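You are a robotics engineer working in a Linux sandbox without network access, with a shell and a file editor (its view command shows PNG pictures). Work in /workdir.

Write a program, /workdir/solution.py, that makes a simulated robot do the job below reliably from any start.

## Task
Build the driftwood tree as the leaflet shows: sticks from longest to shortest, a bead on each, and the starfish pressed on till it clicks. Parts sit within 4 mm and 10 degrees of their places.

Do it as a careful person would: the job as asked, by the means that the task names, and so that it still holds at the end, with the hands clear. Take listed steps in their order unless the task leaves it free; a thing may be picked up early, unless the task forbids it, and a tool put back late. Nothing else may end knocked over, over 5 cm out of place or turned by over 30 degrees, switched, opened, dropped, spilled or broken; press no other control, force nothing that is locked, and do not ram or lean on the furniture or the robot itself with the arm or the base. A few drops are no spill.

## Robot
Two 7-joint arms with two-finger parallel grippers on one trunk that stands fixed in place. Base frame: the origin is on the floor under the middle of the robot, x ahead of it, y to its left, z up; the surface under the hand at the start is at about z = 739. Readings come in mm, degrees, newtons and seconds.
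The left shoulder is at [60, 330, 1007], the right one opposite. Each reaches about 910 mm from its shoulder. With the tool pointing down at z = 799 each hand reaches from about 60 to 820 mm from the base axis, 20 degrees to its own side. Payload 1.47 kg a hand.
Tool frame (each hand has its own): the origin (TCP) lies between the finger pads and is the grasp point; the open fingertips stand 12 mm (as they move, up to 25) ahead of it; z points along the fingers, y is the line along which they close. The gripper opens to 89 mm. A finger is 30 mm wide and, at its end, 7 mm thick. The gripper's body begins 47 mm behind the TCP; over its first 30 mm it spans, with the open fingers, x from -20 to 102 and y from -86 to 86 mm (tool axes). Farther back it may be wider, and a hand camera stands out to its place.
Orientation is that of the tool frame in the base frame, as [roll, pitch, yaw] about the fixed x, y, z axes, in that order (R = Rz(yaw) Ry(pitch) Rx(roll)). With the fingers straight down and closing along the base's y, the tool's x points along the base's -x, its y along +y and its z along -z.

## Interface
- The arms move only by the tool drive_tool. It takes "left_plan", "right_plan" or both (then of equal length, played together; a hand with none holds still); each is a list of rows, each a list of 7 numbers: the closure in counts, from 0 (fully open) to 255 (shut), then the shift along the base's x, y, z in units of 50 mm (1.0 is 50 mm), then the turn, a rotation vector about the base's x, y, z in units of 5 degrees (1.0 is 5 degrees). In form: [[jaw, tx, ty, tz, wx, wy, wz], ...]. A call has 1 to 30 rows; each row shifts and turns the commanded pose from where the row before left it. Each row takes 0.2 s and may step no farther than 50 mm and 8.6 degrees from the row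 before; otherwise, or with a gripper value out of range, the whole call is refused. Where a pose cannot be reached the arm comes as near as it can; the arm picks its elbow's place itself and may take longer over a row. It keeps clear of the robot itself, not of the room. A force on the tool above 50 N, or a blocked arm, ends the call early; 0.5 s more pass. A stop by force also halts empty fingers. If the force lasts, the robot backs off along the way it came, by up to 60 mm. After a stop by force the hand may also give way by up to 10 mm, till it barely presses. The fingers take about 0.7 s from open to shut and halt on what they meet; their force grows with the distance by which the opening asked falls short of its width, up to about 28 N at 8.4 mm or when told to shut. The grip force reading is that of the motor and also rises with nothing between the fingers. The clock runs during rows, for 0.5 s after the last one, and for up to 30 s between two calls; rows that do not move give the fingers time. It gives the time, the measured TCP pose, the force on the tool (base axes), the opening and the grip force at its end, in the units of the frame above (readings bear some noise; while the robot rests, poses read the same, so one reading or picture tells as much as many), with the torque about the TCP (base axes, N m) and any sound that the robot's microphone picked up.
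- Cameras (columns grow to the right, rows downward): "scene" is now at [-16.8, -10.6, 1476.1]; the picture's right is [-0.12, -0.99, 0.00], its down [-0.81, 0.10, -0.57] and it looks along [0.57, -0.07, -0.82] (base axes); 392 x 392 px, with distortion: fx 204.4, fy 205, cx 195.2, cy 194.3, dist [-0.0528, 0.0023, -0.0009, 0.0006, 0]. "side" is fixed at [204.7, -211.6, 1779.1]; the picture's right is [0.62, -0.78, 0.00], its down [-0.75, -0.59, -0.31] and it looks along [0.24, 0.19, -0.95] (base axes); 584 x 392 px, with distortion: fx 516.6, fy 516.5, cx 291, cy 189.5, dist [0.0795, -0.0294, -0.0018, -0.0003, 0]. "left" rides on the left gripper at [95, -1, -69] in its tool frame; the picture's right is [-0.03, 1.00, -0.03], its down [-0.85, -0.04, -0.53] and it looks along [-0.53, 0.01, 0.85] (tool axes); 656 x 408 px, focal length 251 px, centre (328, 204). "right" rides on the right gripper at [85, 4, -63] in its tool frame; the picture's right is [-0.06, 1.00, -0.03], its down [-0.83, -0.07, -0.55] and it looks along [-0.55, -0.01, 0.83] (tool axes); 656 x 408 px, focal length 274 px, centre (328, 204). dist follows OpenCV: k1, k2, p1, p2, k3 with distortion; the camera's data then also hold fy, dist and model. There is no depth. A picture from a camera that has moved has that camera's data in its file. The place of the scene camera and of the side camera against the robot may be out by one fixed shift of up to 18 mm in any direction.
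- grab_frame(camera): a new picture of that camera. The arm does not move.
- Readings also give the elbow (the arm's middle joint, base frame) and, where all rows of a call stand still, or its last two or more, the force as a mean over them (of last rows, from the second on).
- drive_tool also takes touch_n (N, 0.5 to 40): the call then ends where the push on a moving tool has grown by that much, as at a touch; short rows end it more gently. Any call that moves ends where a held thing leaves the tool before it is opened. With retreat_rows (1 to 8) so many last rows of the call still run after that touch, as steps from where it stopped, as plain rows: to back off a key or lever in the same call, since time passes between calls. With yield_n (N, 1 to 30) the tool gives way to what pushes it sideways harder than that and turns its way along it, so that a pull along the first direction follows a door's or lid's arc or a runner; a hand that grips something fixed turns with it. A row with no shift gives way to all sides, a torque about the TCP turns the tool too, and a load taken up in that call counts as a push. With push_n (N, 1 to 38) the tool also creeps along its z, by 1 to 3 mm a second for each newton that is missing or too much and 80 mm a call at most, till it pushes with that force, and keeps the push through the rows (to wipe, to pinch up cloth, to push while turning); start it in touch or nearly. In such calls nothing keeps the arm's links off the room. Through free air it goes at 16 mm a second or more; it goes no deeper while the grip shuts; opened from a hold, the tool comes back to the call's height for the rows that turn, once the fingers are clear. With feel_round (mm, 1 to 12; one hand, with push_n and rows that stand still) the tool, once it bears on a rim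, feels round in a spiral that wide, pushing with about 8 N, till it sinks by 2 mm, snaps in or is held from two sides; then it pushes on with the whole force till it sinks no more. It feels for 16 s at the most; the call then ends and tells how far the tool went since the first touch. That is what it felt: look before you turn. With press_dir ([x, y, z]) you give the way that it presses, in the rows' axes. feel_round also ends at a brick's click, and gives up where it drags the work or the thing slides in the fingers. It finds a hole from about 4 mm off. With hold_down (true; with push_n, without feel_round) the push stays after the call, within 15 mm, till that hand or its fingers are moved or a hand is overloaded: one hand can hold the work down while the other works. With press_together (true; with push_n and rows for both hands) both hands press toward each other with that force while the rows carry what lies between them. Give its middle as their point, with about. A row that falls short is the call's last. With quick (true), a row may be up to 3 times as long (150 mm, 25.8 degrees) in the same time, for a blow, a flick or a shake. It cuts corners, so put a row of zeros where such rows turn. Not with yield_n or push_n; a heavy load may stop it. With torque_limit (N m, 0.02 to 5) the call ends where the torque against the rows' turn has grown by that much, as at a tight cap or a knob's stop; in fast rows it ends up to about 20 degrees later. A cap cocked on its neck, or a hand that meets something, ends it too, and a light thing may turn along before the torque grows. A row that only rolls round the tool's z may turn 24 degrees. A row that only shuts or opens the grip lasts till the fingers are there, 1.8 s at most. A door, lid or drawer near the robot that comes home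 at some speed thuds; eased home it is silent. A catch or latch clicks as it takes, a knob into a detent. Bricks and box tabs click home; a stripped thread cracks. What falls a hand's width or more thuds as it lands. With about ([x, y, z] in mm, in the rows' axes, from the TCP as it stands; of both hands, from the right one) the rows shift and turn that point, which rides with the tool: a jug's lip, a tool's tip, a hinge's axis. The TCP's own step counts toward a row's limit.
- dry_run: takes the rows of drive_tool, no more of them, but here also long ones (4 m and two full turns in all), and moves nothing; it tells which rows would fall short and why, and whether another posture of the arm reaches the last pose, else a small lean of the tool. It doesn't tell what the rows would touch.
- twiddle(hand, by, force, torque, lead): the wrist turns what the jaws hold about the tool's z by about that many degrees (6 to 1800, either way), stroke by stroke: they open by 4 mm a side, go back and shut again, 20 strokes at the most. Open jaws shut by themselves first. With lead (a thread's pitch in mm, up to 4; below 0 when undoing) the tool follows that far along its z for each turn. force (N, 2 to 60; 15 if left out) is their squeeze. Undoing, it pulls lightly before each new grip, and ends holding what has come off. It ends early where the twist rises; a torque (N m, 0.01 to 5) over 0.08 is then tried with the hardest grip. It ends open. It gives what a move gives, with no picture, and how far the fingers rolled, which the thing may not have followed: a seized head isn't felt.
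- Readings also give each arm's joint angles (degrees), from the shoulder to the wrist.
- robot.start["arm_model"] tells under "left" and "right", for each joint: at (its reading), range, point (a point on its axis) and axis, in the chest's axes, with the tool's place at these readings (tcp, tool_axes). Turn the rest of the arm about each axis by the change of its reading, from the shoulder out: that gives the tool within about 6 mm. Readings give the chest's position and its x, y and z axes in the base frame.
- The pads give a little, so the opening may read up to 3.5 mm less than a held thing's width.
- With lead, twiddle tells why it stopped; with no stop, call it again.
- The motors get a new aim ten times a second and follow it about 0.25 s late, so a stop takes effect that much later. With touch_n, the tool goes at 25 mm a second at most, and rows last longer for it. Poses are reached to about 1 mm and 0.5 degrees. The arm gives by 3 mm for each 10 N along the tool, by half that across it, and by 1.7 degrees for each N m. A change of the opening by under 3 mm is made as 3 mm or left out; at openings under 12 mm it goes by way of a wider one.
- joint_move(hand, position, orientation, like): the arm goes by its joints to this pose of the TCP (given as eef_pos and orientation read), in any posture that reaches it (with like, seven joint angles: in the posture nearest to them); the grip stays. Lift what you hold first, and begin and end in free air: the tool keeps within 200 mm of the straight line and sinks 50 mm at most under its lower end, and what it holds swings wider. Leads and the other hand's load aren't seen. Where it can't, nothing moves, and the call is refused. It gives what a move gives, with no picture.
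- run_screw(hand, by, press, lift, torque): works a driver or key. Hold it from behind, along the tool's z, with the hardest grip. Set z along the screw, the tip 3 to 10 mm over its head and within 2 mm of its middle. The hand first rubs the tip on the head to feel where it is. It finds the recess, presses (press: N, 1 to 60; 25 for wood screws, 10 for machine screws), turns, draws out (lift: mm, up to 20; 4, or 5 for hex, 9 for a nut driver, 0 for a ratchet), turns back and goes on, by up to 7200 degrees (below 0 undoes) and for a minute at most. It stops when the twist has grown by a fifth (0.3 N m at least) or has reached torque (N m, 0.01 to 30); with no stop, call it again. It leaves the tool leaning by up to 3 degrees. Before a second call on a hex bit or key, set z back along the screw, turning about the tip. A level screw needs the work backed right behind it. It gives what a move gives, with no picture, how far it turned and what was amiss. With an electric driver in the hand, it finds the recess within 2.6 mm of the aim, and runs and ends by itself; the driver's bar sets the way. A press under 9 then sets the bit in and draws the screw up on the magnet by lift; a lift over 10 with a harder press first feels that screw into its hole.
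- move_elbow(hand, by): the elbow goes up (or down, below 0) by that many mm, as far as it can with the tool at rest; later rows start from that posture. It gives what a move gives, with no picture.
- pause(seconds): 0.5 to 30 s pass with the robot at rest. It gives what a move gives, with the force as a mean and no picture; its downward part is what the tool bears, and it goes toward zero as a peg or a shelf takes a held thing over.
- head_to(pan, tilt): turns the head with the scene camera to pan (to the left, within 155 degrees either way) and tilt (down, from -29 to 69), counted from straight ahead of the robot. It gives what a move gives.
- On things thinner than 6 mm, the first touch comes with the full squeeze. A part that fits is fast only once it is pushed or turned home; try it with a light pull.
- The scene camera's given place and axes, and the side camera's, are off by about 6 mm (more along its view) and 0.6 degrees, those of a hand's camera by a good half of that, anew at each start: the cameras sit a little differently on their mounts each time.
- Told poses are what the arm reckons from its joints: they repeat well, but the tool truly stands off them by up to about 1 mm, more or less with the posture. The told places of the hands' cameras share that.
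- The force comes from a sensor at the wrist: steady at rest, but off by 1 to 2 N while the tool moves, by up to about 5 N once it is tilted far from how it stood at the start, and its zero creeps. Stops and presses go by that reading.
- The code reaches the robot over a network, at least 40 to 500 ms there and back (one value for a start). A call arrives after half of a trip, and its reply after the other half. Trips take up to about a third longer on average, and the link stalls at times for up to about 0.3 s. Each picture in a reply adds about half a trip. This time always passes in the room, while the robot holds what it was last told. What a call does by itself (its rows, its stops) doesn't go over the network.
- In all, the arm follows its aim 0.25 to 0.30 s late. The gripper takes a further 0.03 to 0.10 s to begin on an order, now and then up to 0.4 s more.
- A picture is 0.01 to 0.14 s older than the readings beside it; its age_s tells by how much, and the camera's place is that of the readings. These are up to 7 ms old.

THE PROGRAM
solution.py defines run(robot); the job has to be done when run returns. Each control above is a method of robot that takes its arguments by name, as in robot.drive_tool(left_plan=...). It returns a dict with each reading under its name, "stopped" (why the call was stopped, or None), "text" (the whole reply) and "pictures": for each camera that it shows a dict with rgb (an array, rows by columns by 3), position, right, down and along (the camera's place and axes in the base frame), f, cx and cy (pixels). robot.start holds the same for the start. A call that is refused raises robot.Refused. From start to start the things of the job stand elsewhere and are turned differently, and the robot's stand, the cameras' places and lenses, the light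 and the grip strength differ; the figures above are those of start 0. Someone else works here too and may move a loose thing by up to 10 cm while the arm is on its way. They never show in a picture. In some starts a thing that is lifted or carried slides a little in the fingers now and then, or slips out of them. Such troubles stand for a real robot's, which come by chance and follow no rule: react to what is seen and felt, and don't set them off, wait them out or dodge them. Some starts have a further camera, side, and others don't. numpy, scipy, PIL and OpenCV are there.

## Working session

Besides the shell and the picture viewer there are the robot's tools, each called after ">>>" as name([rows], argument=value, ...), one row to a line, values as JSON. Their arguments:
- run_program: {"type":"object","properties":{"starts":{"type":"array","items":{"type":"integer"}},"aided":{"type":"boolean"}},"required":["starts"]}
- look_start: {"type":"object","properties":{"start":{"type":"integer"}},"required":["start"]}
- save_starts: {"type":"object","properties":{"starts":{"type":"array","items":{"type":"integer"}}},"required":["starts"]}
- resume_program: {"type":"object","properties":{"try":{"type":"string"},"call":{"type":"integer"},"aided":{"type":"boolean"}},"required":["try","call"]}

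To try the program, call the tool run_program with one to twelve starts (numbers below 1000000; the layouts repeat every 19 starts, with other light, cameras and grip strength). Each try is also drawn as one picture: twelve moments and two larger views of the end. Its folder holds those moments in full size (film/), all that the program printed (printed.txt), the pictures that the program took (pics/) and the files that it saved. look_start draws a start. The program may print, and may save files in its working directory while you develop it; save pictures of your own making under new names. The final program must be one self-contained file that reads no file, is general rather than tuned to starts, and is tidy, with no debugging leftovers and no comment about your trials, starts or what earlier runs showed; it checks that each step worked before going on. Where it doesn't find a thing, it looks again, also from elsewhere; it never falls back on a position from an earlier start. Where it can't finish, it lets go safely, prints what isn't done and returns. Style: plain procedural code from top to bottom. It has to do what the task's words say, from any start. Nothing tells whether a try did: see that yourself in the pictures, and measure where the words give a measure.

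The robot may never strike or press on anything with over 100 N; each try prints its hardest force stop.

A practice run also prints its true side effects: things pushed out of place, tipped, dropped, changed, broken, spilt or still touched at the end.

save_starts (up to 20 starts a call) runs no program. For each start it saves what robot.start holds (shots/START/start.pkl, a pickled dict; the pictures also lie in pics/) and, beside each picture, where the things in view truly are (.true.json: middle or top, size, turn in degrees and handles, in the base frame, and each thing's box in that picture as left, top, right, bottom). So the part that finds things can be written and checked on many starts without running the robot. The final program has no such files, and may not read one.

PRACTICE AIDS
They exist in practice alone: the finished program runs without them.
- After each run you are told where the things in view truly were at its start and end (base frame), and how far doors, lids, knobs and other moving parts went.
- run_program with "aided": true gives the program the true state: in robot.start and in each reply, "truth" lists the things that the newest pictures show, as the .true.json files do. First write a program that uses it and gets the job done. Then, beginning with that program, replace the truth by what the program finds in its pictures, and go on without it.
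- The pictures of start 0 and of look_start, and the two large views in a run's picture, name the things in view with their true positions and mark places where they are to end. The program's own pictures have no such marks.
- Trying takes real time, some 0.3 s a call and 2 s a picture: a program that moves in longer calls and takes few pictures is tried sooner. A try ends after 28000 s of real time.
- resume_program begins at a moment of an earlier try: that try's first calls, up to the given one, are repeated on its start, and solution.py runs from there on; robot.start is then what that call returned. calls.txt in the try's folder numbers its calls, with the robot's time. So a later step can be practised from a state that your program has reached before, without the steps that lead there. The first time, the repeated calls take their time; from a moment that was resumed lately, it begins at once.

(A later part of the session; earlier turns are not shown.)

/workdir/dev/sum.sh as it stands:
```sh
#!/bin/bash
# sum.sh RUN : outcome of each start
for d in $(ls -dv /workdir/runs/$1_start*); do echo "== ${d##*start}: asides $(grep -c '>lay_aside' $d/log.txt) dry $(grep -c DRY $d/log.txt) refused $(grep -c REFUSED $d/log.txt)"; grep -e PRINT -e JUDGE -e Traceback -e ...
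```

>>> run_program(starts=[310,120], aided=true)

```text
start 310: the program ran to its end; ended at 1329 s after 860 calls; force stops 0; side effects: none; picture: runs/057_start310/film.png
truly, at the start (base frame, mm): stone tree base middle [483.0, 0.0, 860.0], turned -122.0 degrees; driftwood stick middle [388.0, 280.0, 744.0], turned 84.0 degrees; sea glass bead middle [305.0, -255.0, 741.0], turned -110.0 degrees; driftwood stick middle [584.0, 139.0, 744.0], turned 68.0 degrees; sea glass bead middle [350.0, -75.0, 741.0], turned 108.0 degrees; driftwood stick middle [519.0, 239.0, 744.0], turned 63.0 degrees; sea glass bead middle [461.0, -282.0, 741.0], turned 140.0 degrees; driftwood stick middle [594.0, -75.0, 744.0], turned -96.0 degrees; sea glass bead middle [324.0, -172.0, 741.0], turned 28.0 degrees; driftwood stick middle [448.0, 204.0, 744.0], turned -88.0 degrees; sea glass bead middle [411.0, -144.0, 741.0], turned 47.0 degrees; driftwood stick middle [332.0, 260.0, 744.0], turned -79.0 degrees; sea glass bead middle [361.0, 139.0, 741.0], turned -63.0 degrees; driftwood stick middle [511.0, -163.0, 744.0], turned 104.0 degrees; sea glass bead middle [335.0, 38.0, 741.0], turned -178.0 degrees; starfish topper middle [577.0, -250.0, 785.0], turned 19.0 degrees
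truly, at the end (base frame, mm): stone tree base middle [483.0, 0.0, 860.0], turned -122.0 degrees; driftwood stick middle [482.0, -1.0, 782.0], turned 57.0 degrees; sea glass bead middle [482.0, 0.0, 962.0], turned -82.0 degrees; driftwood stick middle [482.0, 0.0, 809.0], turned -99.0 degrees; sea glass bead middle [482.0, 0.0, 823.0], turned 144.0 degrees; driftwood stick middle [482.0, 0.0, 837.0], turned -142.0 degrees; sea glass bead middle [483.0, 0.0, 851.0], turned 136.0 degrees; driftwood stick middle [482.0, 0.0, 865.0], turned -109.0 degrees; sea glass bead middle [483.0, -1.0, 878.0], turned 74.0 degrees; driftwood stick middle [483.0, 0.0, 892.0], turned 35.0 degrees; sea glass bead middle [483.0, -1.0, 906.0], turned 15.0 degrees; driftwood stick middle [483.0, 0.0, 920.0], turned -107.0 degrees; sea glass bead middle [483.0, 0.0, 934.0], turned -80.0 degrees; driftwood stick middle [483.0, 0.0, 948.0], turned 59.0 degrees; sea glass bead middle [482.0, 0.0, 796.0], turned 134.0 degrees; starfish topper middle [483.0, 0.0, 1005.0], turned 57.0 degrees

start 120: the program ran to its end; ended at 1575 s after 921 calls; force stops 0; side effects: none; picture: runs/057_start120/film.png
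truly, at the start (base frame, mm): stone tree base middle [483.0, 0.0, 860.0], turned -122.0 degrees; driftwood stick middle [388.0, 280.0, 744.0], turned 84.0 degrees; sea glass bead middle [305.0, -255.0, 741.0], turned -110.0 degrees; driftwood stick middle [584.0, 139.0, 744.0], turned 68.0 degrees; sea glass bead middle [350.0, -75.0, 741.0], turned 108.0 degrees; driftwood stick middle [519.0, 239.0, 744.0], turned 63.0 degrees; sea glass bead middle [461.0, -282.0, 741.0], turned 140.0 degrees; driftwood stick middle [594.0, -75.0, 744.0], turned -96.0 degrees; sea glass bead middle [324.0, -172.0, 741.0], turned 28.0 degrees; driftwood stick middle [448.0, 204.0, 744.0], turned -88.0 degrees; sea glass bead middle [411.0, -144.0, 741.0], turned 47.0 degrees; driftwood stick middle [332.0, 260.0, 744.0], turned -79.0 degrees; sea glass bead middle [361.0, 139.0, 741.0], turned -63.0 degrees; driftwood stick middle [511.0, -163.0, 744.0], turned 104.0 degrees; sea glass bead middle [335.0, 38.0, 741.0], turned -178.0 degrees; starfish topper middle [577.0, -250.0, 785.0], turned 19.0 degrees
truly, at the end (base frame, mm): stone tree base middle [483.0, 0.0, 860.0], turned -122.0 degrees; driftwood stick middle [483.0, 1.0, 782.0], turned -123.0 degrees; sea glass bead middle [483.0, 1.0, 796.0], turned -69.0 degrees; driftwood stick middle [483.0, 1.0, 809.0], turned -99.0 degrees; sea glass bead middle [483.0, 1.0, 823.0], turned 131.0 degrees; driftwood stick middle [482.0, 0.0, 837.0], turned -143.0 degrees; sea glass bead middle [483.0, 1.0, 851.0], turned 136.0 degrees; driftwood stick middle [483.0, 1.0, 865.0], turned -110.0 degrees; sea glass bead middle [483.0, 1.0, 878.0], turned 45.0 degrees; driftwood stick middle [483.0, 1.0, 892.0], turned 35.0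 degrees; sea glass bead middle [483.0, 1.0, 906.0], turned -4.0 degrees; driftwood stick middle [483.0, 1.0, 920.0], turned -108.0 degrees; sea glass bead middle [483.0, 1.0, 934.0], turned -81.0 degrees; driftwood stick middle [483.0, 1.0, 948.0], turned 59.0 degrees; sea glass bead middle [483.0, 0.0, 962.0], turned 151.0 degrees; starfish topper middle [483.0, 0.0, 1005.0], turned 56.0 degrees
```

```bash
cd /workdir && dev/sum.sh 057 40 | grep -v "is_on_tree\|injected"; grep -c ">turn_over" runs/057*/log.txt
```

```text
== 120: asides 4 dry 1 refused 0
44 74 Setback: something is in the way to the stick.
697 1206 Setback: the arm fell short of a pose.
920 1574 The tree is built.
920 1574 JUDGE 0:-1/z+0 1:-1/z+0 2:-2/z+0 3:-2/z+0 4:-2/z-1 5:-2/z-1 T180 6:+0/z+0 T180 7:-2/z+1 loose ()
920 1574 END real 1535.28 cpu 45.99
== 310: asides 3 dry 0 refused 0
674 1058 Setback: the arm fell short of a pose.
859 1328 The tree is built.
859 1328 JUDGE 0:-1/z+0 1:-1/z+0 2:-1/z+0 3:-1/z+0 4:-2/z+0 5:-1/z+0 T180 6:+0/z+0 T180 7:-1/z+1 loose ()
859 1328 END real 1266.84 cpu 40.8
runs/057_start120/log.txt:3
runs/057_start310/log.txt:3
```

```bash
cd /workdir && cat dev/build.sh && ls src && dev/build.sh clean && wc -l solution.py && awk 'length>120' solution.py | head
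```

```text
#!/bin/bash
# build.sh [clean]
cd /workdir; cat src/[a-y]_*.py > solution.py
if [ "$1" != clean ]; then cat dev/wraps.py src/z_dev.py >> solution.py; fi
if [ "$1" = drops ]; then cat dev/drops.py >> solution.py; fi
python -m py_compile solution.py && wc -l solution.py
a_head.py
b_move.py
c_pics.py
d_find.py
e_plan.py
f_look.py
g_act.py
h_run.py
z_dev.py
1732 solution.py
1732 solution.py
```

```bash
cd /workdir && cp solution.py clean_058.py && cat src/a_head.py src/b_move.py src/c_pics.py
```

```text
"""Builds the driftwood tree: sticks and beads threaded on the rod, the starfish pressed on top.

Lengths are in mm, angles in degrees. A hand's pose is given by the place of the lower corner of
its fingertips, its heading (the level direction in which the fingers lean) and its lean from
straight down; a sixth number, if any, rolls it about the heading. A part is pinched with that
corner at its hole; with the hand leaning well over, the rod passes clear of the gripper and its
camera, so the part is led right down to its seat.
"""
from functools import lru_cache
from itertools import islice
from types import SimpleNamespace as Record

import cv2
import numpy as np
from scipy import ndimage, optimize
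from scipy.spatial.transform import Rotation

# The kit at its nominal size; the size of the kit at hand is measured.
PART_COUNT = 15  # seven sticks, each with its bead, and the starfish
STAR_TURN = PART_COUNT - 1
STICK_LENGTHS = np.linspace(200, 57, 7)
STICK_TURNS = (0, 24, -19, 14, -21, 16, 1)  # of their middles from the stone's long axis, as in the leaflet's top view
STICK_BENDS = (1, -1, 1, -1, 1, -1, 1)  # the sense of their slight S-bends in that view
WIDTH = {"stick": 24.0, "bead": 21.0, "star": 15.0, "fallen star": 40.0}  # where they are gripped
BREADTH = {"stick": 25.0, "bead": 21.0, "star": 15.0, "fallen star": 80.0}  # of what they cover of the table
HEIGHT = {"stick": 16.0, "bead": 11.4, "star": 71.0, "fallen star": 15.0}
STONE_SIZE, STONE_HEIGHT = np.array([126.0, 108.0]), 38.0
ROD_RADIUS, ROD_HEIGHT, HOLE_RADIUS = 3.0, 247.0, 3.6
STAR_SPAN, STAR_CENTRE, BLOCK_HEIGHT, SOCKET_DEPTH = 61.0, 40.0, 13.4, 15.5
STAR_TOES = 25.5  # the tips of its two legs lie this far below its centre
LEAFLET_SIZE, LEAFLET_SLOPE = (420.0, 297.0), 60.0

# The robot.
HANDS = ("left", "right")
SIDE = {"left": 1, "right": -1}
CORNER = np.array([-15.0, 0.0, 25.0])  # of the fingertips, in the tool frame
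FINGERTIPS = np.array([[15.0, 51.8, 11.4], [15.0, -51.8, 11.4]])  # their outer corners on the camera's side, when open
FULL_OPENING = 88.8
GRIP_HEIGHT = 1.2  # of that corner over the underside of a held stick or bead
STAR_GRIP_HEIGHT = 15.5  # and over that of the starfish's socket, clear of the peg of its block
BEAD_GAP = 2.5  # a bead is let go this far over its seat, so that the fingertips do not turn the stick under it
STAR_SOCKET_BEHIND = 1.3  # of a held starfish: behind the centre of its outline as the hand's camera sees it
HOVER = 80.0  # height over its grip from which a part is looked at once more
PAD_MIDDLE = {58: 0, 45: 0, 30: 2.5, 15: 6, 0: 15, -15: 24}  # ahead of the corner at a part's height, by lean
RIGHTING_LEAN = 60  # with which a fallen starfish is gripped, to be stood up by a quarter turn of the hand
TIPPING_ROLL = 42  # from which a stick or bead that stands on its side falls flat
HANDOVER_HOLDS = ((45, 18), (30, 24), (58, 18), (15, 34), (0, 43))  # leans, and how far short of the stick's hole
UPPER_ARM, FOREARM, WRIST_OFFSET, WRIST_BEHIND, ARM_RADIUS = 298.0, 351.0, 76.0, 272.0, 48.0
FOREARM_KINK, FOREARM_CRANK = 13.0, 52.0  # its angle from the line to the elbow, and its offset along the wrist's hinge
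REACH = 615.0  # from the shoulder to the wrist, with some to spare
SURVEY_POSES = ((400, 230, -120, 22), (430, 70, -60, 42), (560, 230, 0, 32), (380, 330, 50, 32))  # left hand's
SURVEY_SHIFTS = (0, -20, -35)  # of these from one look round to the next
UP = np.array([0.0, 0.0, 1.0])
CIRCLE = np.array([[np.cos(angle), np.sin(angle), 0.0] for angle in np.radians(np.arange(0, 360, 15))])

# What is brighter than this in a picture has lost its colour, and counts as warm as white things are beside the table.
GLARE, WHITE_WARMTH = 225.0, 0.3

# The part of the room that is mapped: lowest x and y, and extent.
AREA_ORIGIN, AREA_SIZE = np.array([150.0, -580.0]), (760, 1200)
CELL = 2  # of the height maps
CLUTTER_HEIGHT = 45.0  # taken for things that are not of the kit
TABLE_MARGIN = 30.0  # nothing is laid down this near to its edge

# Grades of room round a hand, tightest first: the opening over the part's width, the margins
# for the fingers, the hand and the arm, and what the grade adds to the cost of a way.
CLEARANCES = ((5, (-4, 0, 4), 40), (6, (-2, 0, 8), 25), (7, (0, 2, 8), 14), (8, (2, 4, 18), 3.5),
              (14, (2, 8, 18), 1.5), (16, (8, 18, 30), 0))
ELBOW_ROOM = 110.0  # parts this near to one that cannot be gripped are cleared away
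DETOUR_COST = 5.0  # of laying a part down and taking it anew
LAST_TRY = 4  # at putting a held part back on the table


class Trouble(Exception):
    """A step did not go as it should."""


def without(records, record):
    return [other for other in records if other is not record]


def changed(record, **changes):
    return Record(**{**vars(record), **changes})


# ---------------------------------------------------------------- geometry

def level(angle):
    """The level unit vector at this angle from the base's x axis."""
    return np.array([np.cos(np.radians(angle)), np.sin(np.radians(angle)), 0.0])


def bearing(vector):
    return np.degrees(np.arctan2(vector[1], vector[0]))


def wrap(angle, period=360.0):
    return (angle + period / 2) % period - period / 2


def at(xy, z):
    return np.array([xy[0], xy[1], z])


def apart(a, b):
    """Level distance between two places."""
    return np.hypot(a[0] - b[0], a[1] - b[1])


def attitude(heading, lean, roll=0.0):
    return Rotation.from_euler("ZXY", [heading, roll, -lean], degrees=True).as_matrix() @ np.diag([1.0, -1, -1])


def disc(diameter):
    size = int(diameter) | 1
    return cv2.getStructuringElement(cv2.MORPH_ELLIPSE, (size, size))


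def on_map(cells, places):
    """What a map of the room holds at these places; 0 outside it."""
    indices = (np.reshape(places[..., :2], (-1, 2)) - AREA_ORIGIN) / CELL
    return ndimage.map_coordinates(cells, indices.T, order=0).reshape(places.shape[:-1])


def outline(points):
    """Middle, direction, length, breadth and S-bend of a patch of points."""
    middle = points.mean(0)
    axis = np.linalg.eigh(np.cov(points.T))[1][:, 1]
    along, across = [axis, [-axis[1], axis[0]]] @ (points - middle).T
    return Record(xy=middle, yaw=wrap(bearing(axis), 180), length=np.ptp(along), breadth=np.ptp(across),
                  bend=np.polyfit(2 * along / np.ptp(along), across, 3)[0])


# ---------------------------------------------------------------- moving a hand

def make_arm(robot, name):
    start = robot.start
    last_joint = start[name + "_joint angles"][6]
    arm = Record(robot=robot, name=name, jaw=0, empty_under=None, parked=False, heading=SIDE[name] * last_joint,
                 mount=np.zeros(6), table_colour=np.zeros(4, np.float32),
                 shoulder=np.array(start["chest position"]) + start["arm_model"][name]["point"][0])
    take_readings(arm, start)
    arm.eye = (np.array(start["pictures"][name]["position"]) - arm.tcp) @ arm.axes
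    return arm


def take_readings(arm, reply):
    """Notes the hand's state. The heading counts on past half a turn, as the wrist's twist does."""
    arm.tcp = np.array(reply[arm.name + "_eef_pos"], float)
    arm.axes = Rotation.from_euler("xyz", reply[arm.name + "_orientation"], degrees=True).as_matrix()
    arm.corner = arm.tcp + arm.axes @ CORNER
    arm.heading += wrap(bearing(arm.axes[:, 0]) - arm.heading)
    arm.lean = np.degrees(np.arctan2(arm.axes[2, 0], -arm.axes[2, 2]))
    arm.force = np.array(reply.get(arm.name + "_mean force", reply[arm.name + "_contact_force"]), float)
    arm.opening = reply[arm.name + "_gripper_width"]
    arm.heard = str(reply.get("heard") or "")


def pose_of(arm):
    return np.r_[arm.corner, arm.heading, arm.lean]


def pose_for(arm, corner, heading, lean):
    """A pose as five numbers, its heading taken the way round that twists the wrist least."""
    outward = bearing(corner - arm.shoulder)
    return np.r_[corner, outward + wrap(heading - outward), lean]


def rows_between(start, goal, jaw, step, turn):
    start, goal = np.r_[start, 0][:6], np.r_[goal, 0][:6]
    change = goal - start
    count = int(max(1, np.ceil(np.linalg.norm(change[:3]) / step), np.ceil(np.linalg.norm(change[3:]) / turn)))
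    poses = np.linspace(start, goal, count + 1)
    axes = np.array([attitude(*pose[3:]) for pose in poses])
    shifts = np.diff(poses[:, :3] - axes @ CORNER, axis=0)
    turns = Rotation.from_matrix(axes[1:] @ axes[:-1].transpose(0, 2, 1)).as_rotvec(degrees=True)
    return np.c_[np.full(count, jaw), shifts / 50, turns / 5].tolist()


def drive(arm, rows, touch=None):
    """Plays rows; tells whether a touch of that force, if one is given, ended them."""
    arm.parked = False
    options = {"touch_n": touch} if touch else {}
    for first in range(0, len(rows), 30):
        plan = rows[first:first + 30]
        try:
            reply = arm.robot.drive_tool(**{arm.name + "_plan": plan}, **options)
        except arm.robot.Refused as refusal:
            raise Trouble(f"a move was refused: {refusal}")
        arm.heading += sum(5 * row[6] for row in plan) / 2  # wherever the rows ended, it is within half a turn of this
        take_readings(arm, reply)
        if arm.empty_under and arm.opening < arm.empty_under or "left the tool" in (reply["stopped"] or ""):
            raise Trouble("the fingers are empty")
        if any("out of reach" in key for key in reply):
            raise Trouble("the arm fell short of a pose")
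        if reply["stopped"] and not touch:
            raise Trouble(f"a move was stopped: {reply['stopped']}")
        if reply["stopped"]:
            return True
    return False


def rows_through(poses, jaw, step=45.0, turn=8.0):
    return [row for start, goal in zip(poses, poses[1:]) for row in rows_between(start, goal, jaw, step, turn)]


def rows_along(arm, poses, step=45.0, turn=8.0):
    return rows_through([pose_of(arm)] + poses, arm.jaw, step, turn)


def move_to(arm, pose, step=45.0, touch=None):
    return drive(arm, rows_along(arm, [pose], step), touch)


def shift(arm, vector, step=45.0, touch=None):
    return move_to(arm, pose_of(arm) + np.r_[vector, 0, 0], step, touch)


def go_to_height(arm, z, step=45.0, touch=None):
    return shift(arm, UP * (z - arm.corner[2]), step, touch)


def come_to_rest(arm):
    """Waits till the arm has caught up with its last move."""
    for _ in range(4):
        before = arm.corner
        take_readings(arm, arm.robot.pause(seconds=0.5))
        if np.linalg.norm(arm.corner - before) < 1.5:
            break


def settle_at(arm, corner):
    """Brings the corner to a place nearby, and takes out what the arm misses it by."""
    come_to_rest(arm)
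    shift(arm, corner - arm.corner, 30)
    come_to_rest(arm)
    if apart(corner, arm.corner) > 0.7:
        shift(arm, (corner - arm.corner) * 0.6)


def set_jaw(arm, opening):
    """Sets the opening that the next rows ask for."""
    arm.jaw, arm.empty_under = int(255 * (1 - min(opening / FULL_OPENING, 1))), None


def squeeze(arm, opening=0.0):
    """Has the next rows grip a part: with the full force, or more gently if the opening is just under its width."""
    set_jaw(arm, opening)
    arm.empty_under = max(opening + 1, 5)


def rest(arm, rows=2):
    drive(arm, [[arm.jaw, 0, 0, 0, 0, 0, 0]] * rows)


def can_reach(arm, poses):
    rows = rows_along(arm, poses, 400, 36)
    try:
        reply = arm.robot.dry_run(**{arm.name + "_plan": rows[:30]})
    except arm.robot.Refused:
        return False
    return not any("fall short" in key for key in reply)


def carry_height(world):
    """A height of the corner at which a hand and its load pass over everything."""
    tree = ROD_HEIGHT + (HEIGHT["star"] - SOCKET_DEPTH if world.topped else 0)
    return world.table + max(tree * world.scale, 255) + 28 + 10 * (world.built == STAR_TURN)


def swing_height(world):
    """The same for a move by the joints, in which the hand may sag."""
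    return carry_height(world) + 40


def raised(pose, z):
    return np.r_[pose[:2], z, pose[3:]]


def wrist_of(pose):
    return pose[:3] - attitude(*pose[3:]) @ [CORNER[0], 0, WRIST_BEHIND]


def too_far(arm, pose):
    x, y, z = (arm.shoulder - wrist_of(pose)) @ attitude(*pose[3:])
    return np.hypot(np.hypot(x, y) - WRIST_OFFSET, z) > REACH


def over(arm, pose, z):
    """The pose at the height z over this one, drawn toward the shoulder as far as the arm's length demands."""
    pose = raised(pose, z)
    while too_far(arm, pose) and apart(wrist_of(pose), arm.shoulder) > 300:
        pose[:3] += 5 * level(bearing(arm.shoulder - wrist_of(pose)))
    return pose


def way_up(arm, pose, z):
    return [over(arm, pose, height) for height in np.linspace(pose[2], z, 4)[1:]]


def rise(arm, z):
    if arm.corner[2] < z - 5:
        drive(arm, rows_along(arm, way_up(arm, pose_of(arm), z)))


def come_down(arm, pose):
    """Goes at the hand's height to over a pose, and down to it."""
    drive(arm, rows_along(arm, way_up(arm, pose, arm.corner[2])[::-1] + [pose]))


def swing_to(world, arm, pose):
    """Takes an empty hand to a pose high up, with the arm unwound and its elbow up; tells whether it got there."""
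    rise(arm, swing_height(world))
    axes, side = attitude(*pose[3:]), SIDE[arm.name]
    outward = bearing(wrist_of(pose) - arm.shoulder)
    try:
        reply = arm.robot.joint_move(hand=arm.name, position=(pose[:3] - axes @ CORNER).tolist(),
                                     orientation=Rotation.from_matrix(axes).as_euler("xyz", degrees=True).tolist(),
                                     like=[-side * outward, -15, 0, 125, 0, 65 - pose[4], side * (pose[3] - outward)])
    except arm.robot.Refused:
        return can_reach(arm, [pose]) and not move_to(arm, pose)
    arm.parked, arm.heading = False, pose[3]
    take_readings(arm, reply)
    if reply["stopped"]:
        raise Trouble(f"a move was stopped: {reply['stopped']}")
    return True


def park(world, arm):
    for x, y in ((400, 470), (480, 420), (420, 330)):
        arm.parked = arm.parked or swing_to(world, arm, np.array([x, SIDE[arm.name] * y, swing_height(world), 0, 28]))
    if not arm.parked:
        raise Trouble("an arm does not get out of the way")


def other_arm(world, arm):
    return without(world.arms.values(), arm)[0]


def make_room_for(world, arm):
    park(world, other_arm(world, arm))


# ---------------------------------------------------------------- pictures

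def make_view(arm, picture):
    """A hand camera's picture as channels warm (red over blue), green and light, all logarithmic
    and counted from the table's colour, and a fourth that is 1 where no finger is in the way."""
    red, green, blue = np.log(cv2.GaussianBlur(picture["rgb"].astype(np.float32), (0, 0), 0.6) + 6).transpose(2, 0, 1)
    view = Record(
        arm=arm, tcp=arm.tcp, axes=arm.axes, corner=arm.corner, heading=arm.heading,
        told_place=np.array(picture["position"], float),
        told_axes=np.array([picture["right"], picture["down"], picture["along"]], float).T,
        lens=np.array([[picture["f"], 0, picture["cx"] - 0.5], [0, picture["f"], picture["cy"] - 0.5], [0, 0, 1]]),
        image=np.dstack([red - blue, green - (red + blue) / 2, (red + green + blue) / 3, np.ones_like(red)]))
    clear = np.ones(red.shape, np.uint8)
    for side in (1, -1):
        inner = arm.opening / 2
        finger = [(x, side * y, z) for x in (-16, 16) for y, z in
                  ((inner, 25), (inner + 9, 25), (inner, -20), (inner + 22, -10), (10, -50), (inner + 45, -50))]
        pixels = project(view, arm.tcp + np.array(finger) @ arm.axes.T)
        cv2.fillConvexPoly(clear, cv2.convexHull(np.int32(pixels)), 0)
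    view.image[..., 3] = cv2.erode(clear, disc(15), borderValue=1)
    return view


def camera(view):
    """Place and axes of a view's camera, with the correction found for its mount."""
    mount = view.arm.mount
    return (view.told_place + view.told_axes @ mount[:3],
            view.told_axes @ Rotation.from_rotvec(mount[3:], degrees=True).as_matrix())


def project(view, points):
    place, axes = camera(view)
    seen = (points - place) @ axes @ view.lens.T
    return seen[..., :2] / np.maximum(seen[..., 2:], 1.0)


def on_level(view, pixels, z):
    """Where the rays through these pixels meet the level z."""
    place, axes = camera(view)
    rays = np.insert(pixels, 2, 1.0, axis=-1) @ np.linalg.inv(view.lens).T @ axes.T
    return place + rays * ((z - place[2]) / rays[..., 2])[..., None]


def sample(view, points):
    """The view's channels at these points of the room; all 0 outside the picture."""
    pixels = project(view, points).astype(np.float32)
    rows = pixels.reshape(-1, pixels.shape[-2], 2)
    values = cv2.remap(view.image, rows, None, cv2.INTER_LINEAR).reshape(*pixels.shape[:-1], 4)
    inside = ((pixels >= 0) & (pixels <= np.array(view.image.shape[1::-1]) - 1)).all(-1)
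    overexposed = values[..., 2] > np.log(GLARE)
    values -= view.arm.table_colour
    values[overexposed, 0] = np.maximum(values[overexposed, 0], WHITE_WARMTH)
    return values * inside[..., None]


def lattice(origin, size, z, step=1.0):
    """Points on the level z, rows along x and columns along y."""
    x, y = np.mgrid[0:size[0]:step, 0:size[1]:step].astype(np.float32)
    return np.dstack([x + origin[0], y + origin[1], np.full_like(x, z)])


def learn_table_colour(arm, views, table):
    """The commonest colour in the middle of the work area, as this arm's camera sees it."""
    arm.table_colour = np.zeros(4, np.float32)
    values = np.vstack([sample(view, lattice((380, -220), (240, 480), table, 4)).reshape(-1, 4) for view in views])
    values = values[values[:, 3] > 0.5]
    colour = np.median(values, 0)
    for _ in range(4):
        colour = np.median(values[np.hypot(*(values - colour)[:, :2].T) < 0.12], 0)
    arm.table_colour[:3] = colour[:3]


def tints(values):
    """How green, blue and pale (wood, stone, white) samples are; 1 is about half way from the table."""
    warm, green, light = values[..., 0], values[..., 1], values[..., 2]
    return {"green": green / 0.25, "blue": -warm / 0.3,
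            "white": (warm + 0.25 * np.clip(light, 0, 1) - np.clip(green - 0.1, 0, 1)) / 0.28}


def patches(mask, thinnest):
    """The connected patches of a mask, thin links cut, as arrays of (row, column)."""
    mask = mask.astype(np.uint8)
    gaps, count = ndimage.label(mask == 0)
    mask[(np.bincount(gaps.ravel(), minlength=count + 1) < 150)[gaps]] = 1
    labels, _ = ndimage.label(cv2.morphologyEx(mask, cv2.MORPH_OPEN, disc(thinnest)))
    return [np.argwhere(labels[box] == number + 1) + [box[0].start, box[1].start]
            for number, box in enumerate(ndimage.find_objects(labels))]


def convex_hull(mask):
    hull = np.zeros(mask.shape, np.uint8)
    return cv2.fillConvexPoly(hull, cv2.convexHull(cv2.findNonZero(np.uint8(mask))), 1) if mask.any() else hull


def surroundings(values, cells, reach):
    """The samples on a band round a patch, up to reach away from it."""
    low = cells.min(0) - reach
    mask = np.zeros(np.ptp(cells, axis=0) + 2 * reach + 1, np.uint8)
    mask[tuple((cells - low).T)] = 1
    band = np.argwhere(cv2.dilate(mask, disc(2 * reach)) > cv2.dilate(mask, disc(2 * reach - 4))) + low
    return values[tuple(np.clip(band, 0, np.array(values.shape[:2]) - 1).T)]


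def is_table(values):
    return (np.hypot(values[..., 0], values[..., 1] * 1.3) < 0.19) & (values[..., 3] > 0.5)
```

```bash
cd /workdir && cat src/g_act.py
```

```text
# ---------------------------------------------------------------- handling parts

def check_from_above(world, arm, part):
    """Measures a part's place once more from just over it."""
    view = look(arm)
    if part.kind == "star":
        star = fit_star([view], star_centre(world, part.xy), [part.yaw], world.scale)
        xy, there = star.xy, star.match > 0.6 and abs(wrap(star.yaw - part.yaw, 180)) < 10
    else:
        top = world.table + HEIGHT[part.kind] * world.scale
        xy, depth = dark_spot(view, part.xy, top, 7)
        rim = sample(view, at(xy, top) + 7 * CIRCLE)
        there = depth > 0.1 and np.median(tints(rim)[part.colour.replace("wood", "white")]) > 1
    if not there or apart(xy, part.xy) > 6:
        raise Trouble(f"the {part.kind} is no longer where it was")
    part.xy = xy


def feel_down(arm, part, z, leeway):
    """Lowers the open fingers round a part to the height of the grip; beside one that lies, they feel for the table."""
    if part.stray:
        if go_to_height(arm, z + 25, touch=5):
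            raise Trouble(f"something is in the way to the {part.kind}")
        go_to_height(arm, z - 5, 1.5, touch=3)
    elif go_to_height(arm, z + (0 if part.kind == "star" else 10), touch=5):
        raise Trouble(f"something is in the way to the {part.kind}")
    elif part.kind == "star":
        return
    elif not go_to_height(arm, z - 12, 1.5, touch=3) or arm.corner[2] > z + leeway:
        raise Trouble("the table is not felt where it was seen")
    if part.stray or arm.corner[2] < z + 2:
        shift(arm, UP * (GRIP_HEIGHT + 0.3))


def way_out(world, part):
    """The level shift that takes a part out from under the branches."""
    tree, outward = tree_heights(world, world.built) > 0, level(bearing(part.xy - world.stone.xy))
    for distance in range(0, 120, 10):
        if not tree[part_footprint(world, changed(part, xy=part.xy + distance * outward[:2]), 8)].any():
            break
    return distance * outward


def pick_up(world, way):
    """Comes down round a part, grips it and lifts it off the table."""
    arm, part, grip = way.arm, way.part, way.grip
    width = WIDTH[part.kind] * world.scale
    set_jaw(arm, width + 20)
    come_down(arm, raised(grip.pose, grip.pose[2] + HOVER))
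    if not part.stray:
        check_from_above(world, arm, part)
    corner = at(part.xy, grip.pose[2]) - grip.short * level(grip.pose[3])
    set_jaw(arm, grip.opening)
    settle_at(arm, at(corner, arm.corner[2] - 15))
    feel_down(arm, part, corner[2], 6 if way.laid else 3)
    squeeze(arm, width - 8 if part.kind == "fallen star" else 0)
    rest(arm)
    if abs(arm.opening - width) > (14 if part.stray else 8 if way.laid else 5):
        raise Trouble(f"the fingers did not close on the {part.kind}")
    world.held = Record(arm=arm, part=part, z=arm.corner[2], lean=grip.pose[4], short=grip.short, on_rod=False, tries=0)
    squeeze(arm, arm.opening - 3.5)
    if part.stray:
        shift(arm, way_out(world, part) + 4 * UP, 5, touch=12)
    shift(arm, 25 * UP, 10)


def put_down(arm, pose, via):
    """Carries the held part at the height via to a pose on the table, and lowers it till it bears."""
    rise(arm, via)
    come_down(arm, raised(pose, min(pose[2] + 40, via)))
    if not go_to_height(arm, pose[2] + 9, touch=5):
        go_to_height(arm, pose[2] - 9, 1.5, touch=3)


def tip_over(world, way):
    """Takes a part that has been laid down on its side by its top, and rolls it over till it falls flat."""
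    arm, thickness = way.arm, way.arm.opening
    for roll in tipping_rolls(world, way, obstacles(world, world.built, [way.part])):
        top, rolled, off = tipping_poses(world, way.part, pose_of(arm), roll)
        if can_reach(arm, [top, rolled, off]):
            set_jaw(arm, thickness + 8)
            rest(arm)
            move_to(arm, top, 10)
            squeeze(arm)
            rest(arm)
            move_to(arm, rolled)
            set_jaw(arm, arm.opening + 8)
            rest(arm)
            drive(arm, rows_through([rolled, off, raised(off[:5], off[2] + 30)], arm.jaw, 5))
            return
    world.failed.append(way)


def let_go(world, arm, opening):
    set_jaw(arm, opening)
    world.held = None
    rest(arm)
    shift(arm, 20 * UP, 10)
    rise(arm, swing_height(world))


def sight_rod_tip(world, views):
    """Where the rod's tip is: as these views show it, unless earlier sightings speak against them."""
    known, last, well_known = rod_tip(world), world.tips[-1], len(world.tips) > 2
    tip, clearness = spot_rod_tip(views, known, 8, world.scale)
    if clearness > 0.45:
        world.tips.append(tip)
        world.stone.xy = rod_tip(world)[:2]
    if well_known and (clearness <= 0.45 or np.linalg.norm(tip - [known, last], axis=1).min() > 3):
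        return known
    if clearness < 0.25:
        raise Trouble("the rod's tip is not in sight")
    return tip


def aim_at_rod(world, arm, heading, lean):
    """Looks at the rod's tip from both sides; gives the pose that sets the held part's hole on it."""
    kind, views = world.held.part.kind, []
    for pose in aiming_poses(world, heading, lean):
        move_to(arm, pose)
        views.append(look(arm))
    tip = sight_rod_tip(world, views)
    if kind == "star":
        centres = [view.corner + UP * (STAR_CENTRE * world.scale - STAR_GRIP_HEIGHT) for view in views]
        fits = [fit_star([view], centre, [heading], world.scale) for view, centre in zip(views, centres)]
        ahead = np.mean([fit.xy - view.corner[:2] for fit, view in zip(fits, views)], 0) @ level(heading)[:2]
        heading -= np.mean([fit.yaw for fit in fits]) - arm.heading
        return np.r_[tip - (ahead - STAR_SOCKET_BEHIND) * level(heading) + UP * STAR_GRIP_HEIGHT, heading, lean]
    (ahead, left), clearness = spot_hole_in_hand(views, kind, world.scale)
    if clearness < 0.35:
        raise Trouble(f"the {kind} has shifted in the fingers")
    return np.r_[tip - ahead * level(heading) - left * level(heading + 90) + UP * GRIP_HEIGHT, heading, lean]


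def start_on_rod(arm, aim):
    """Lowers the hole over the rod's tip, trying round the aim if it bears on the rim; tells whether it went on."""
    move_to(arm, raised(aim, aim[2] + 14))
    for miss, turn in ((0, 0), (2, 0), (2, 180), (2, 90), (2, 270), (4, 0), (4, 180)):
        settle_at(arm, aim[:3] + miss * level(arm.heading + turn) + 8 * UP)
        go_to_height(arm, aim[2] - 9, 1.5, touch=9)
        if arm.corner[2] < aim[2] - 6:
            return True
        go_to_height(arm, aim[2] + 8, 10)
    return False


def lead_down(world, arm, seat, lift):
    """Leads a threaded part down the rod till it bears, or to lift above that; tells whether it is at its seat."""
    seat += world.seat_error
    for _ in range(6):
        stopped = arm.corner[2] > seat + 9 and go_to_height(arm, seat + (lift or 7), touch=6)
        if not stopped and lift:
            return lift <= BEAD_GAP
        if not stopped and not go_to_height(arm, seat - 10, 2, touch=6):
            return False
        if arm.corner[2] < seat + 6:
            world.seat_error += (arm.corner[2] - seat) / 2
            return True
        rest(arm)
        shift(arm, UP + np.clip(at(arm.force, 0) * 0.3, -1.2, 1.2))
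    return False


def square_up(world, way):
    """Pinches a stick that has slipped down the rod by itself, which turns it to its proper direction."""
    arm, pose = way.arm, np.r_[world.stone.xy, way.end.pose[2:]]
    make_room_for(world, arm)
    if not swing_to(world, arm, over(arm, pose, swing_height(world))):
        raise Trouble("the hand does not get back to the tree")
    set_jaw(arm, way.end.opening + 8)
    come_down(arm, raised(pose, carry_height(world)))
    settle_at(arm, at(pose, arm.corner[2] - 15))
    if go_to_height(arm, pose[2] + world.seat_error, touch=5):
        raise Trouble("the fingers do not get round the stick on the tree")
    for _ in range(2):
        squeeze(arm)
        rest(arm)
        set_jaw(arm, way.end.opening)
        rest(arm)
    let_go(world, arm, way.end.opening)


def press_home(arm):
    """Presses straight down, a little harder each time, and eases off again; tells whether it clicked."""
    rest(arm)
    unloaded, place = arm.force, arm.corner
    if not go_to_height(arm, place[2] - 22, 1.5, touch=6):
        raise Trouble("the starfish found no seat")
    seat, clicked = arm.corner[2], False
    for _ in range(24):
        clicked = "snap" in arm.heard or "click" in arm.heard
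        if clicked or (arm.force - unloaded)[2] > 40 or arm.corner[2] < seat - 6:
            break
        shift(arm, at(0.7 * (place - arm.corner), -2.5))
    for _ in range(16):
        push = (arm.force - unloaded)[2]
        if push < 1.5:
            break
        shift(arm, at(0.7 * (place - arm.corner), np.clip(0.35 * push, 1.2, 5)))
        clicked = clicked or "snap" in arm.heard
    return clicked


def press_from_above(world):
    """Presses on the top of a starfish that sits on the rod, with the shut fingers."""
    top = rod_tip(world) + UP * (HEIGHT["star"] - SOCKET_DEPTH) * world.scale
    poses = [(arm, pose_for(arm, top + 40 * UP + CORNER[0] * attitude(heading, lean)[:, 0], heading, lean))
             for arm in world.arms.values() for heading in range(0, 360, 45) for lean in (0, 15)]
    for arm, pose in sorted(poses, key=lambda option: strain(*option) + option[1][4] / 3)[:10]:
        make_room_for(world, arm)
        if swing_to(world, arm, raised(pose, pose[2] + 40)) and can_reach(arm, [raised(pose, top[2] - 30)]):
            set_jaw(arm, 0.3)
            go_to_height(arm, pose[2] - 25)
            world.clicked = press_home(arm)
            go_to_height(arm, pose[2] + 40)
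            break
    if not world.clicked:
        raise Trouble("the starfish did not click")


def count_in(world, part):
    world.loose = without(world.loose, part)
    world.top, world.built, world.carried, world.failed, world.turnings = part, world.built + 1, None, [], 0


def add_to_tree(world, way):
    """Takes a part from the table to its seat on the tree."""
    arm, part, end = way.arm, way.part, way.end
    pick_up(world, way)
    world.carried = part
    rise(arm, carry_height(world))
    if not any(start_on_rod(arm, aim_at_rod(world, arm, *end.pose[3:])) for _ in range(2)):
        raise Trouble("the hole does not go over the rod")
    world.held.on_rod = True
    if part.kind == "star":
        world.topped = True
        squeeze(arm)
        seated = world.clicked = press_home(arm)
    else:
        seated = lead_down(world, arm, end.pose[2], max(end.lift, BEAD_GAP * (part.kind == "bead")))
        if arm.corner[2] > max(rod_tip(world)[2] - 4, end.pose[2] + end.lift + 9):
            world.held.on_rod = False
            raise Trouble(f"the {part.kind} rests on the rod's tip")
    let_go(world, arm, end.opening)
    if not seated and not is_on_tree(world, part):
        raise Trouble(f"the {part.kind} is not on the tree")
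    count_in(world, part)


def lay_aside(world, way):
    """Moves a part to a better place on the table, the right way up, and looks how it lies there."""
    arm, part = way.arm, way.part
    pick_up(world, way)
    on_side = may_be_on_side(part) and arm.opening < (WIDTH[part.kind] + HEIGHT[part.kind]) / 2 * world.scale
    put_down(arm, way.end.pose, passage_height(world, way))
    if on_side:
        tip_over(world, way)
    let_go(world, arm, way.end.opening)
    world.loose = without(world.loose, part) + ([] if on_side else [way.laid])
    update_parts(world, [look_from(world, way.laid.xy)])


def put_back(world, held):
    """Takes a held part to a free place of the table by a way that the arm can follow. If that has failed
    before, the arm is unwound first; at the last, the part goes straight down."""
    arm, high = held.arm, carry_height(world)
    held.tries += 1
    if held.tries == LAST_TRY:
        go_to_height(arm, held.z, touch=5)
        return
    make_room_for(world, arm)
    wound_up = held.tries > 1 or not np.allclose(attitude(arm.heading, arm.lean), arm.axes, atol=0.1)
    poses = islice(resting_poses(world, arm, held.part, held.lean, held.short), 40)
    for pose in sorted(poses, key=lambda pose: strain(arm, pose) + abs(pose[3] - arm.heading) / 60)[::4]:
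        if wound_up and not swing_to(world, arm, over(arm, pose, swing_height(world))):
            continue
        if can_reach(arm, [over(arm, pose_of(arm), high), over(arm, pose, high), raised(pose, pose[2] - 9)]):
            held.part.xy = (pose[:3] + held.short * level(pose[3]))[:2]
            put_down(arm, pose, high)
            return
    raise Trouble(f"the arm finds no way to lay the {held.part.kind} down")


def turn_over(world, way):
    """Passes a stick to the other hand, which takes it from below and lays it down on its other face."""
    giver, taker, width = way.arm, other_arm(world, way.arm), WIDTH["stick"] * world.scale
    lean, short = taking_hold(world, taker, way.part)
    giver.path = handover_path(world, giver, way.grip.pose[4], way.grip.short, from_below=False)
    taker.path = handover_path(world, taker, lean, short, from_below=True)
    pick_up(world, way)
    rise(giver, giver.path[0][2])
    if not all(swing_to(world, arm, arm.path[0]) for arm in (giver, taker)):
        raise Trouble("the hands do not get together")
    set_jaw(taker, width + 24)
    drive(taker, rows_along(taker, taker.path[1:2]))
    drive(giver, rows_along(giver, giver.path[1:]))
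    if not drive(taker, rows_through(taker.path[1:], taker.jaw), touch=6):
        set_jaw(taker, 0)
        rest(taker)
    if abs(taker.opening - width) < 8:
        squeeze(taker, taker.opening - 3.5)
        world.held = changed(world.held, arm=taker, lean=lean, short=short)
    holder, other = world.held.arm, other_arm(world, world.held.arm)
    set_jaw(other, width + 24)
    rest(other)
    for arm in (other, holder):
        drive(arm, rows_through(arm.path[::-1], arm.jaw, 30))
        arm.heading = wrap(arm.heading)
    put_back(world, world.held)
    let_go(world, holder, width + 8)
    world.loose = without(world.loose, way.part)
    update_parts(world, [look_from(world, way.part.xy)])


def make_safe(world):
    """After trouble: a part still held goes back on the table, and the hands rise clear."""
    for arm in world.arms.values():
        if arm.empty_under:
            held = world.held
            aloft = held and arm.opening > arm.empty_under and not held.on_rod and arm.corner[2] > held.z + 5
            if aloft and held.tries < LAST_TRY:
                put_back(world, held)
            let_go(world, arm, max(arm.opening, 20) + 8)
        rise(arm, carry_height(world))
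```

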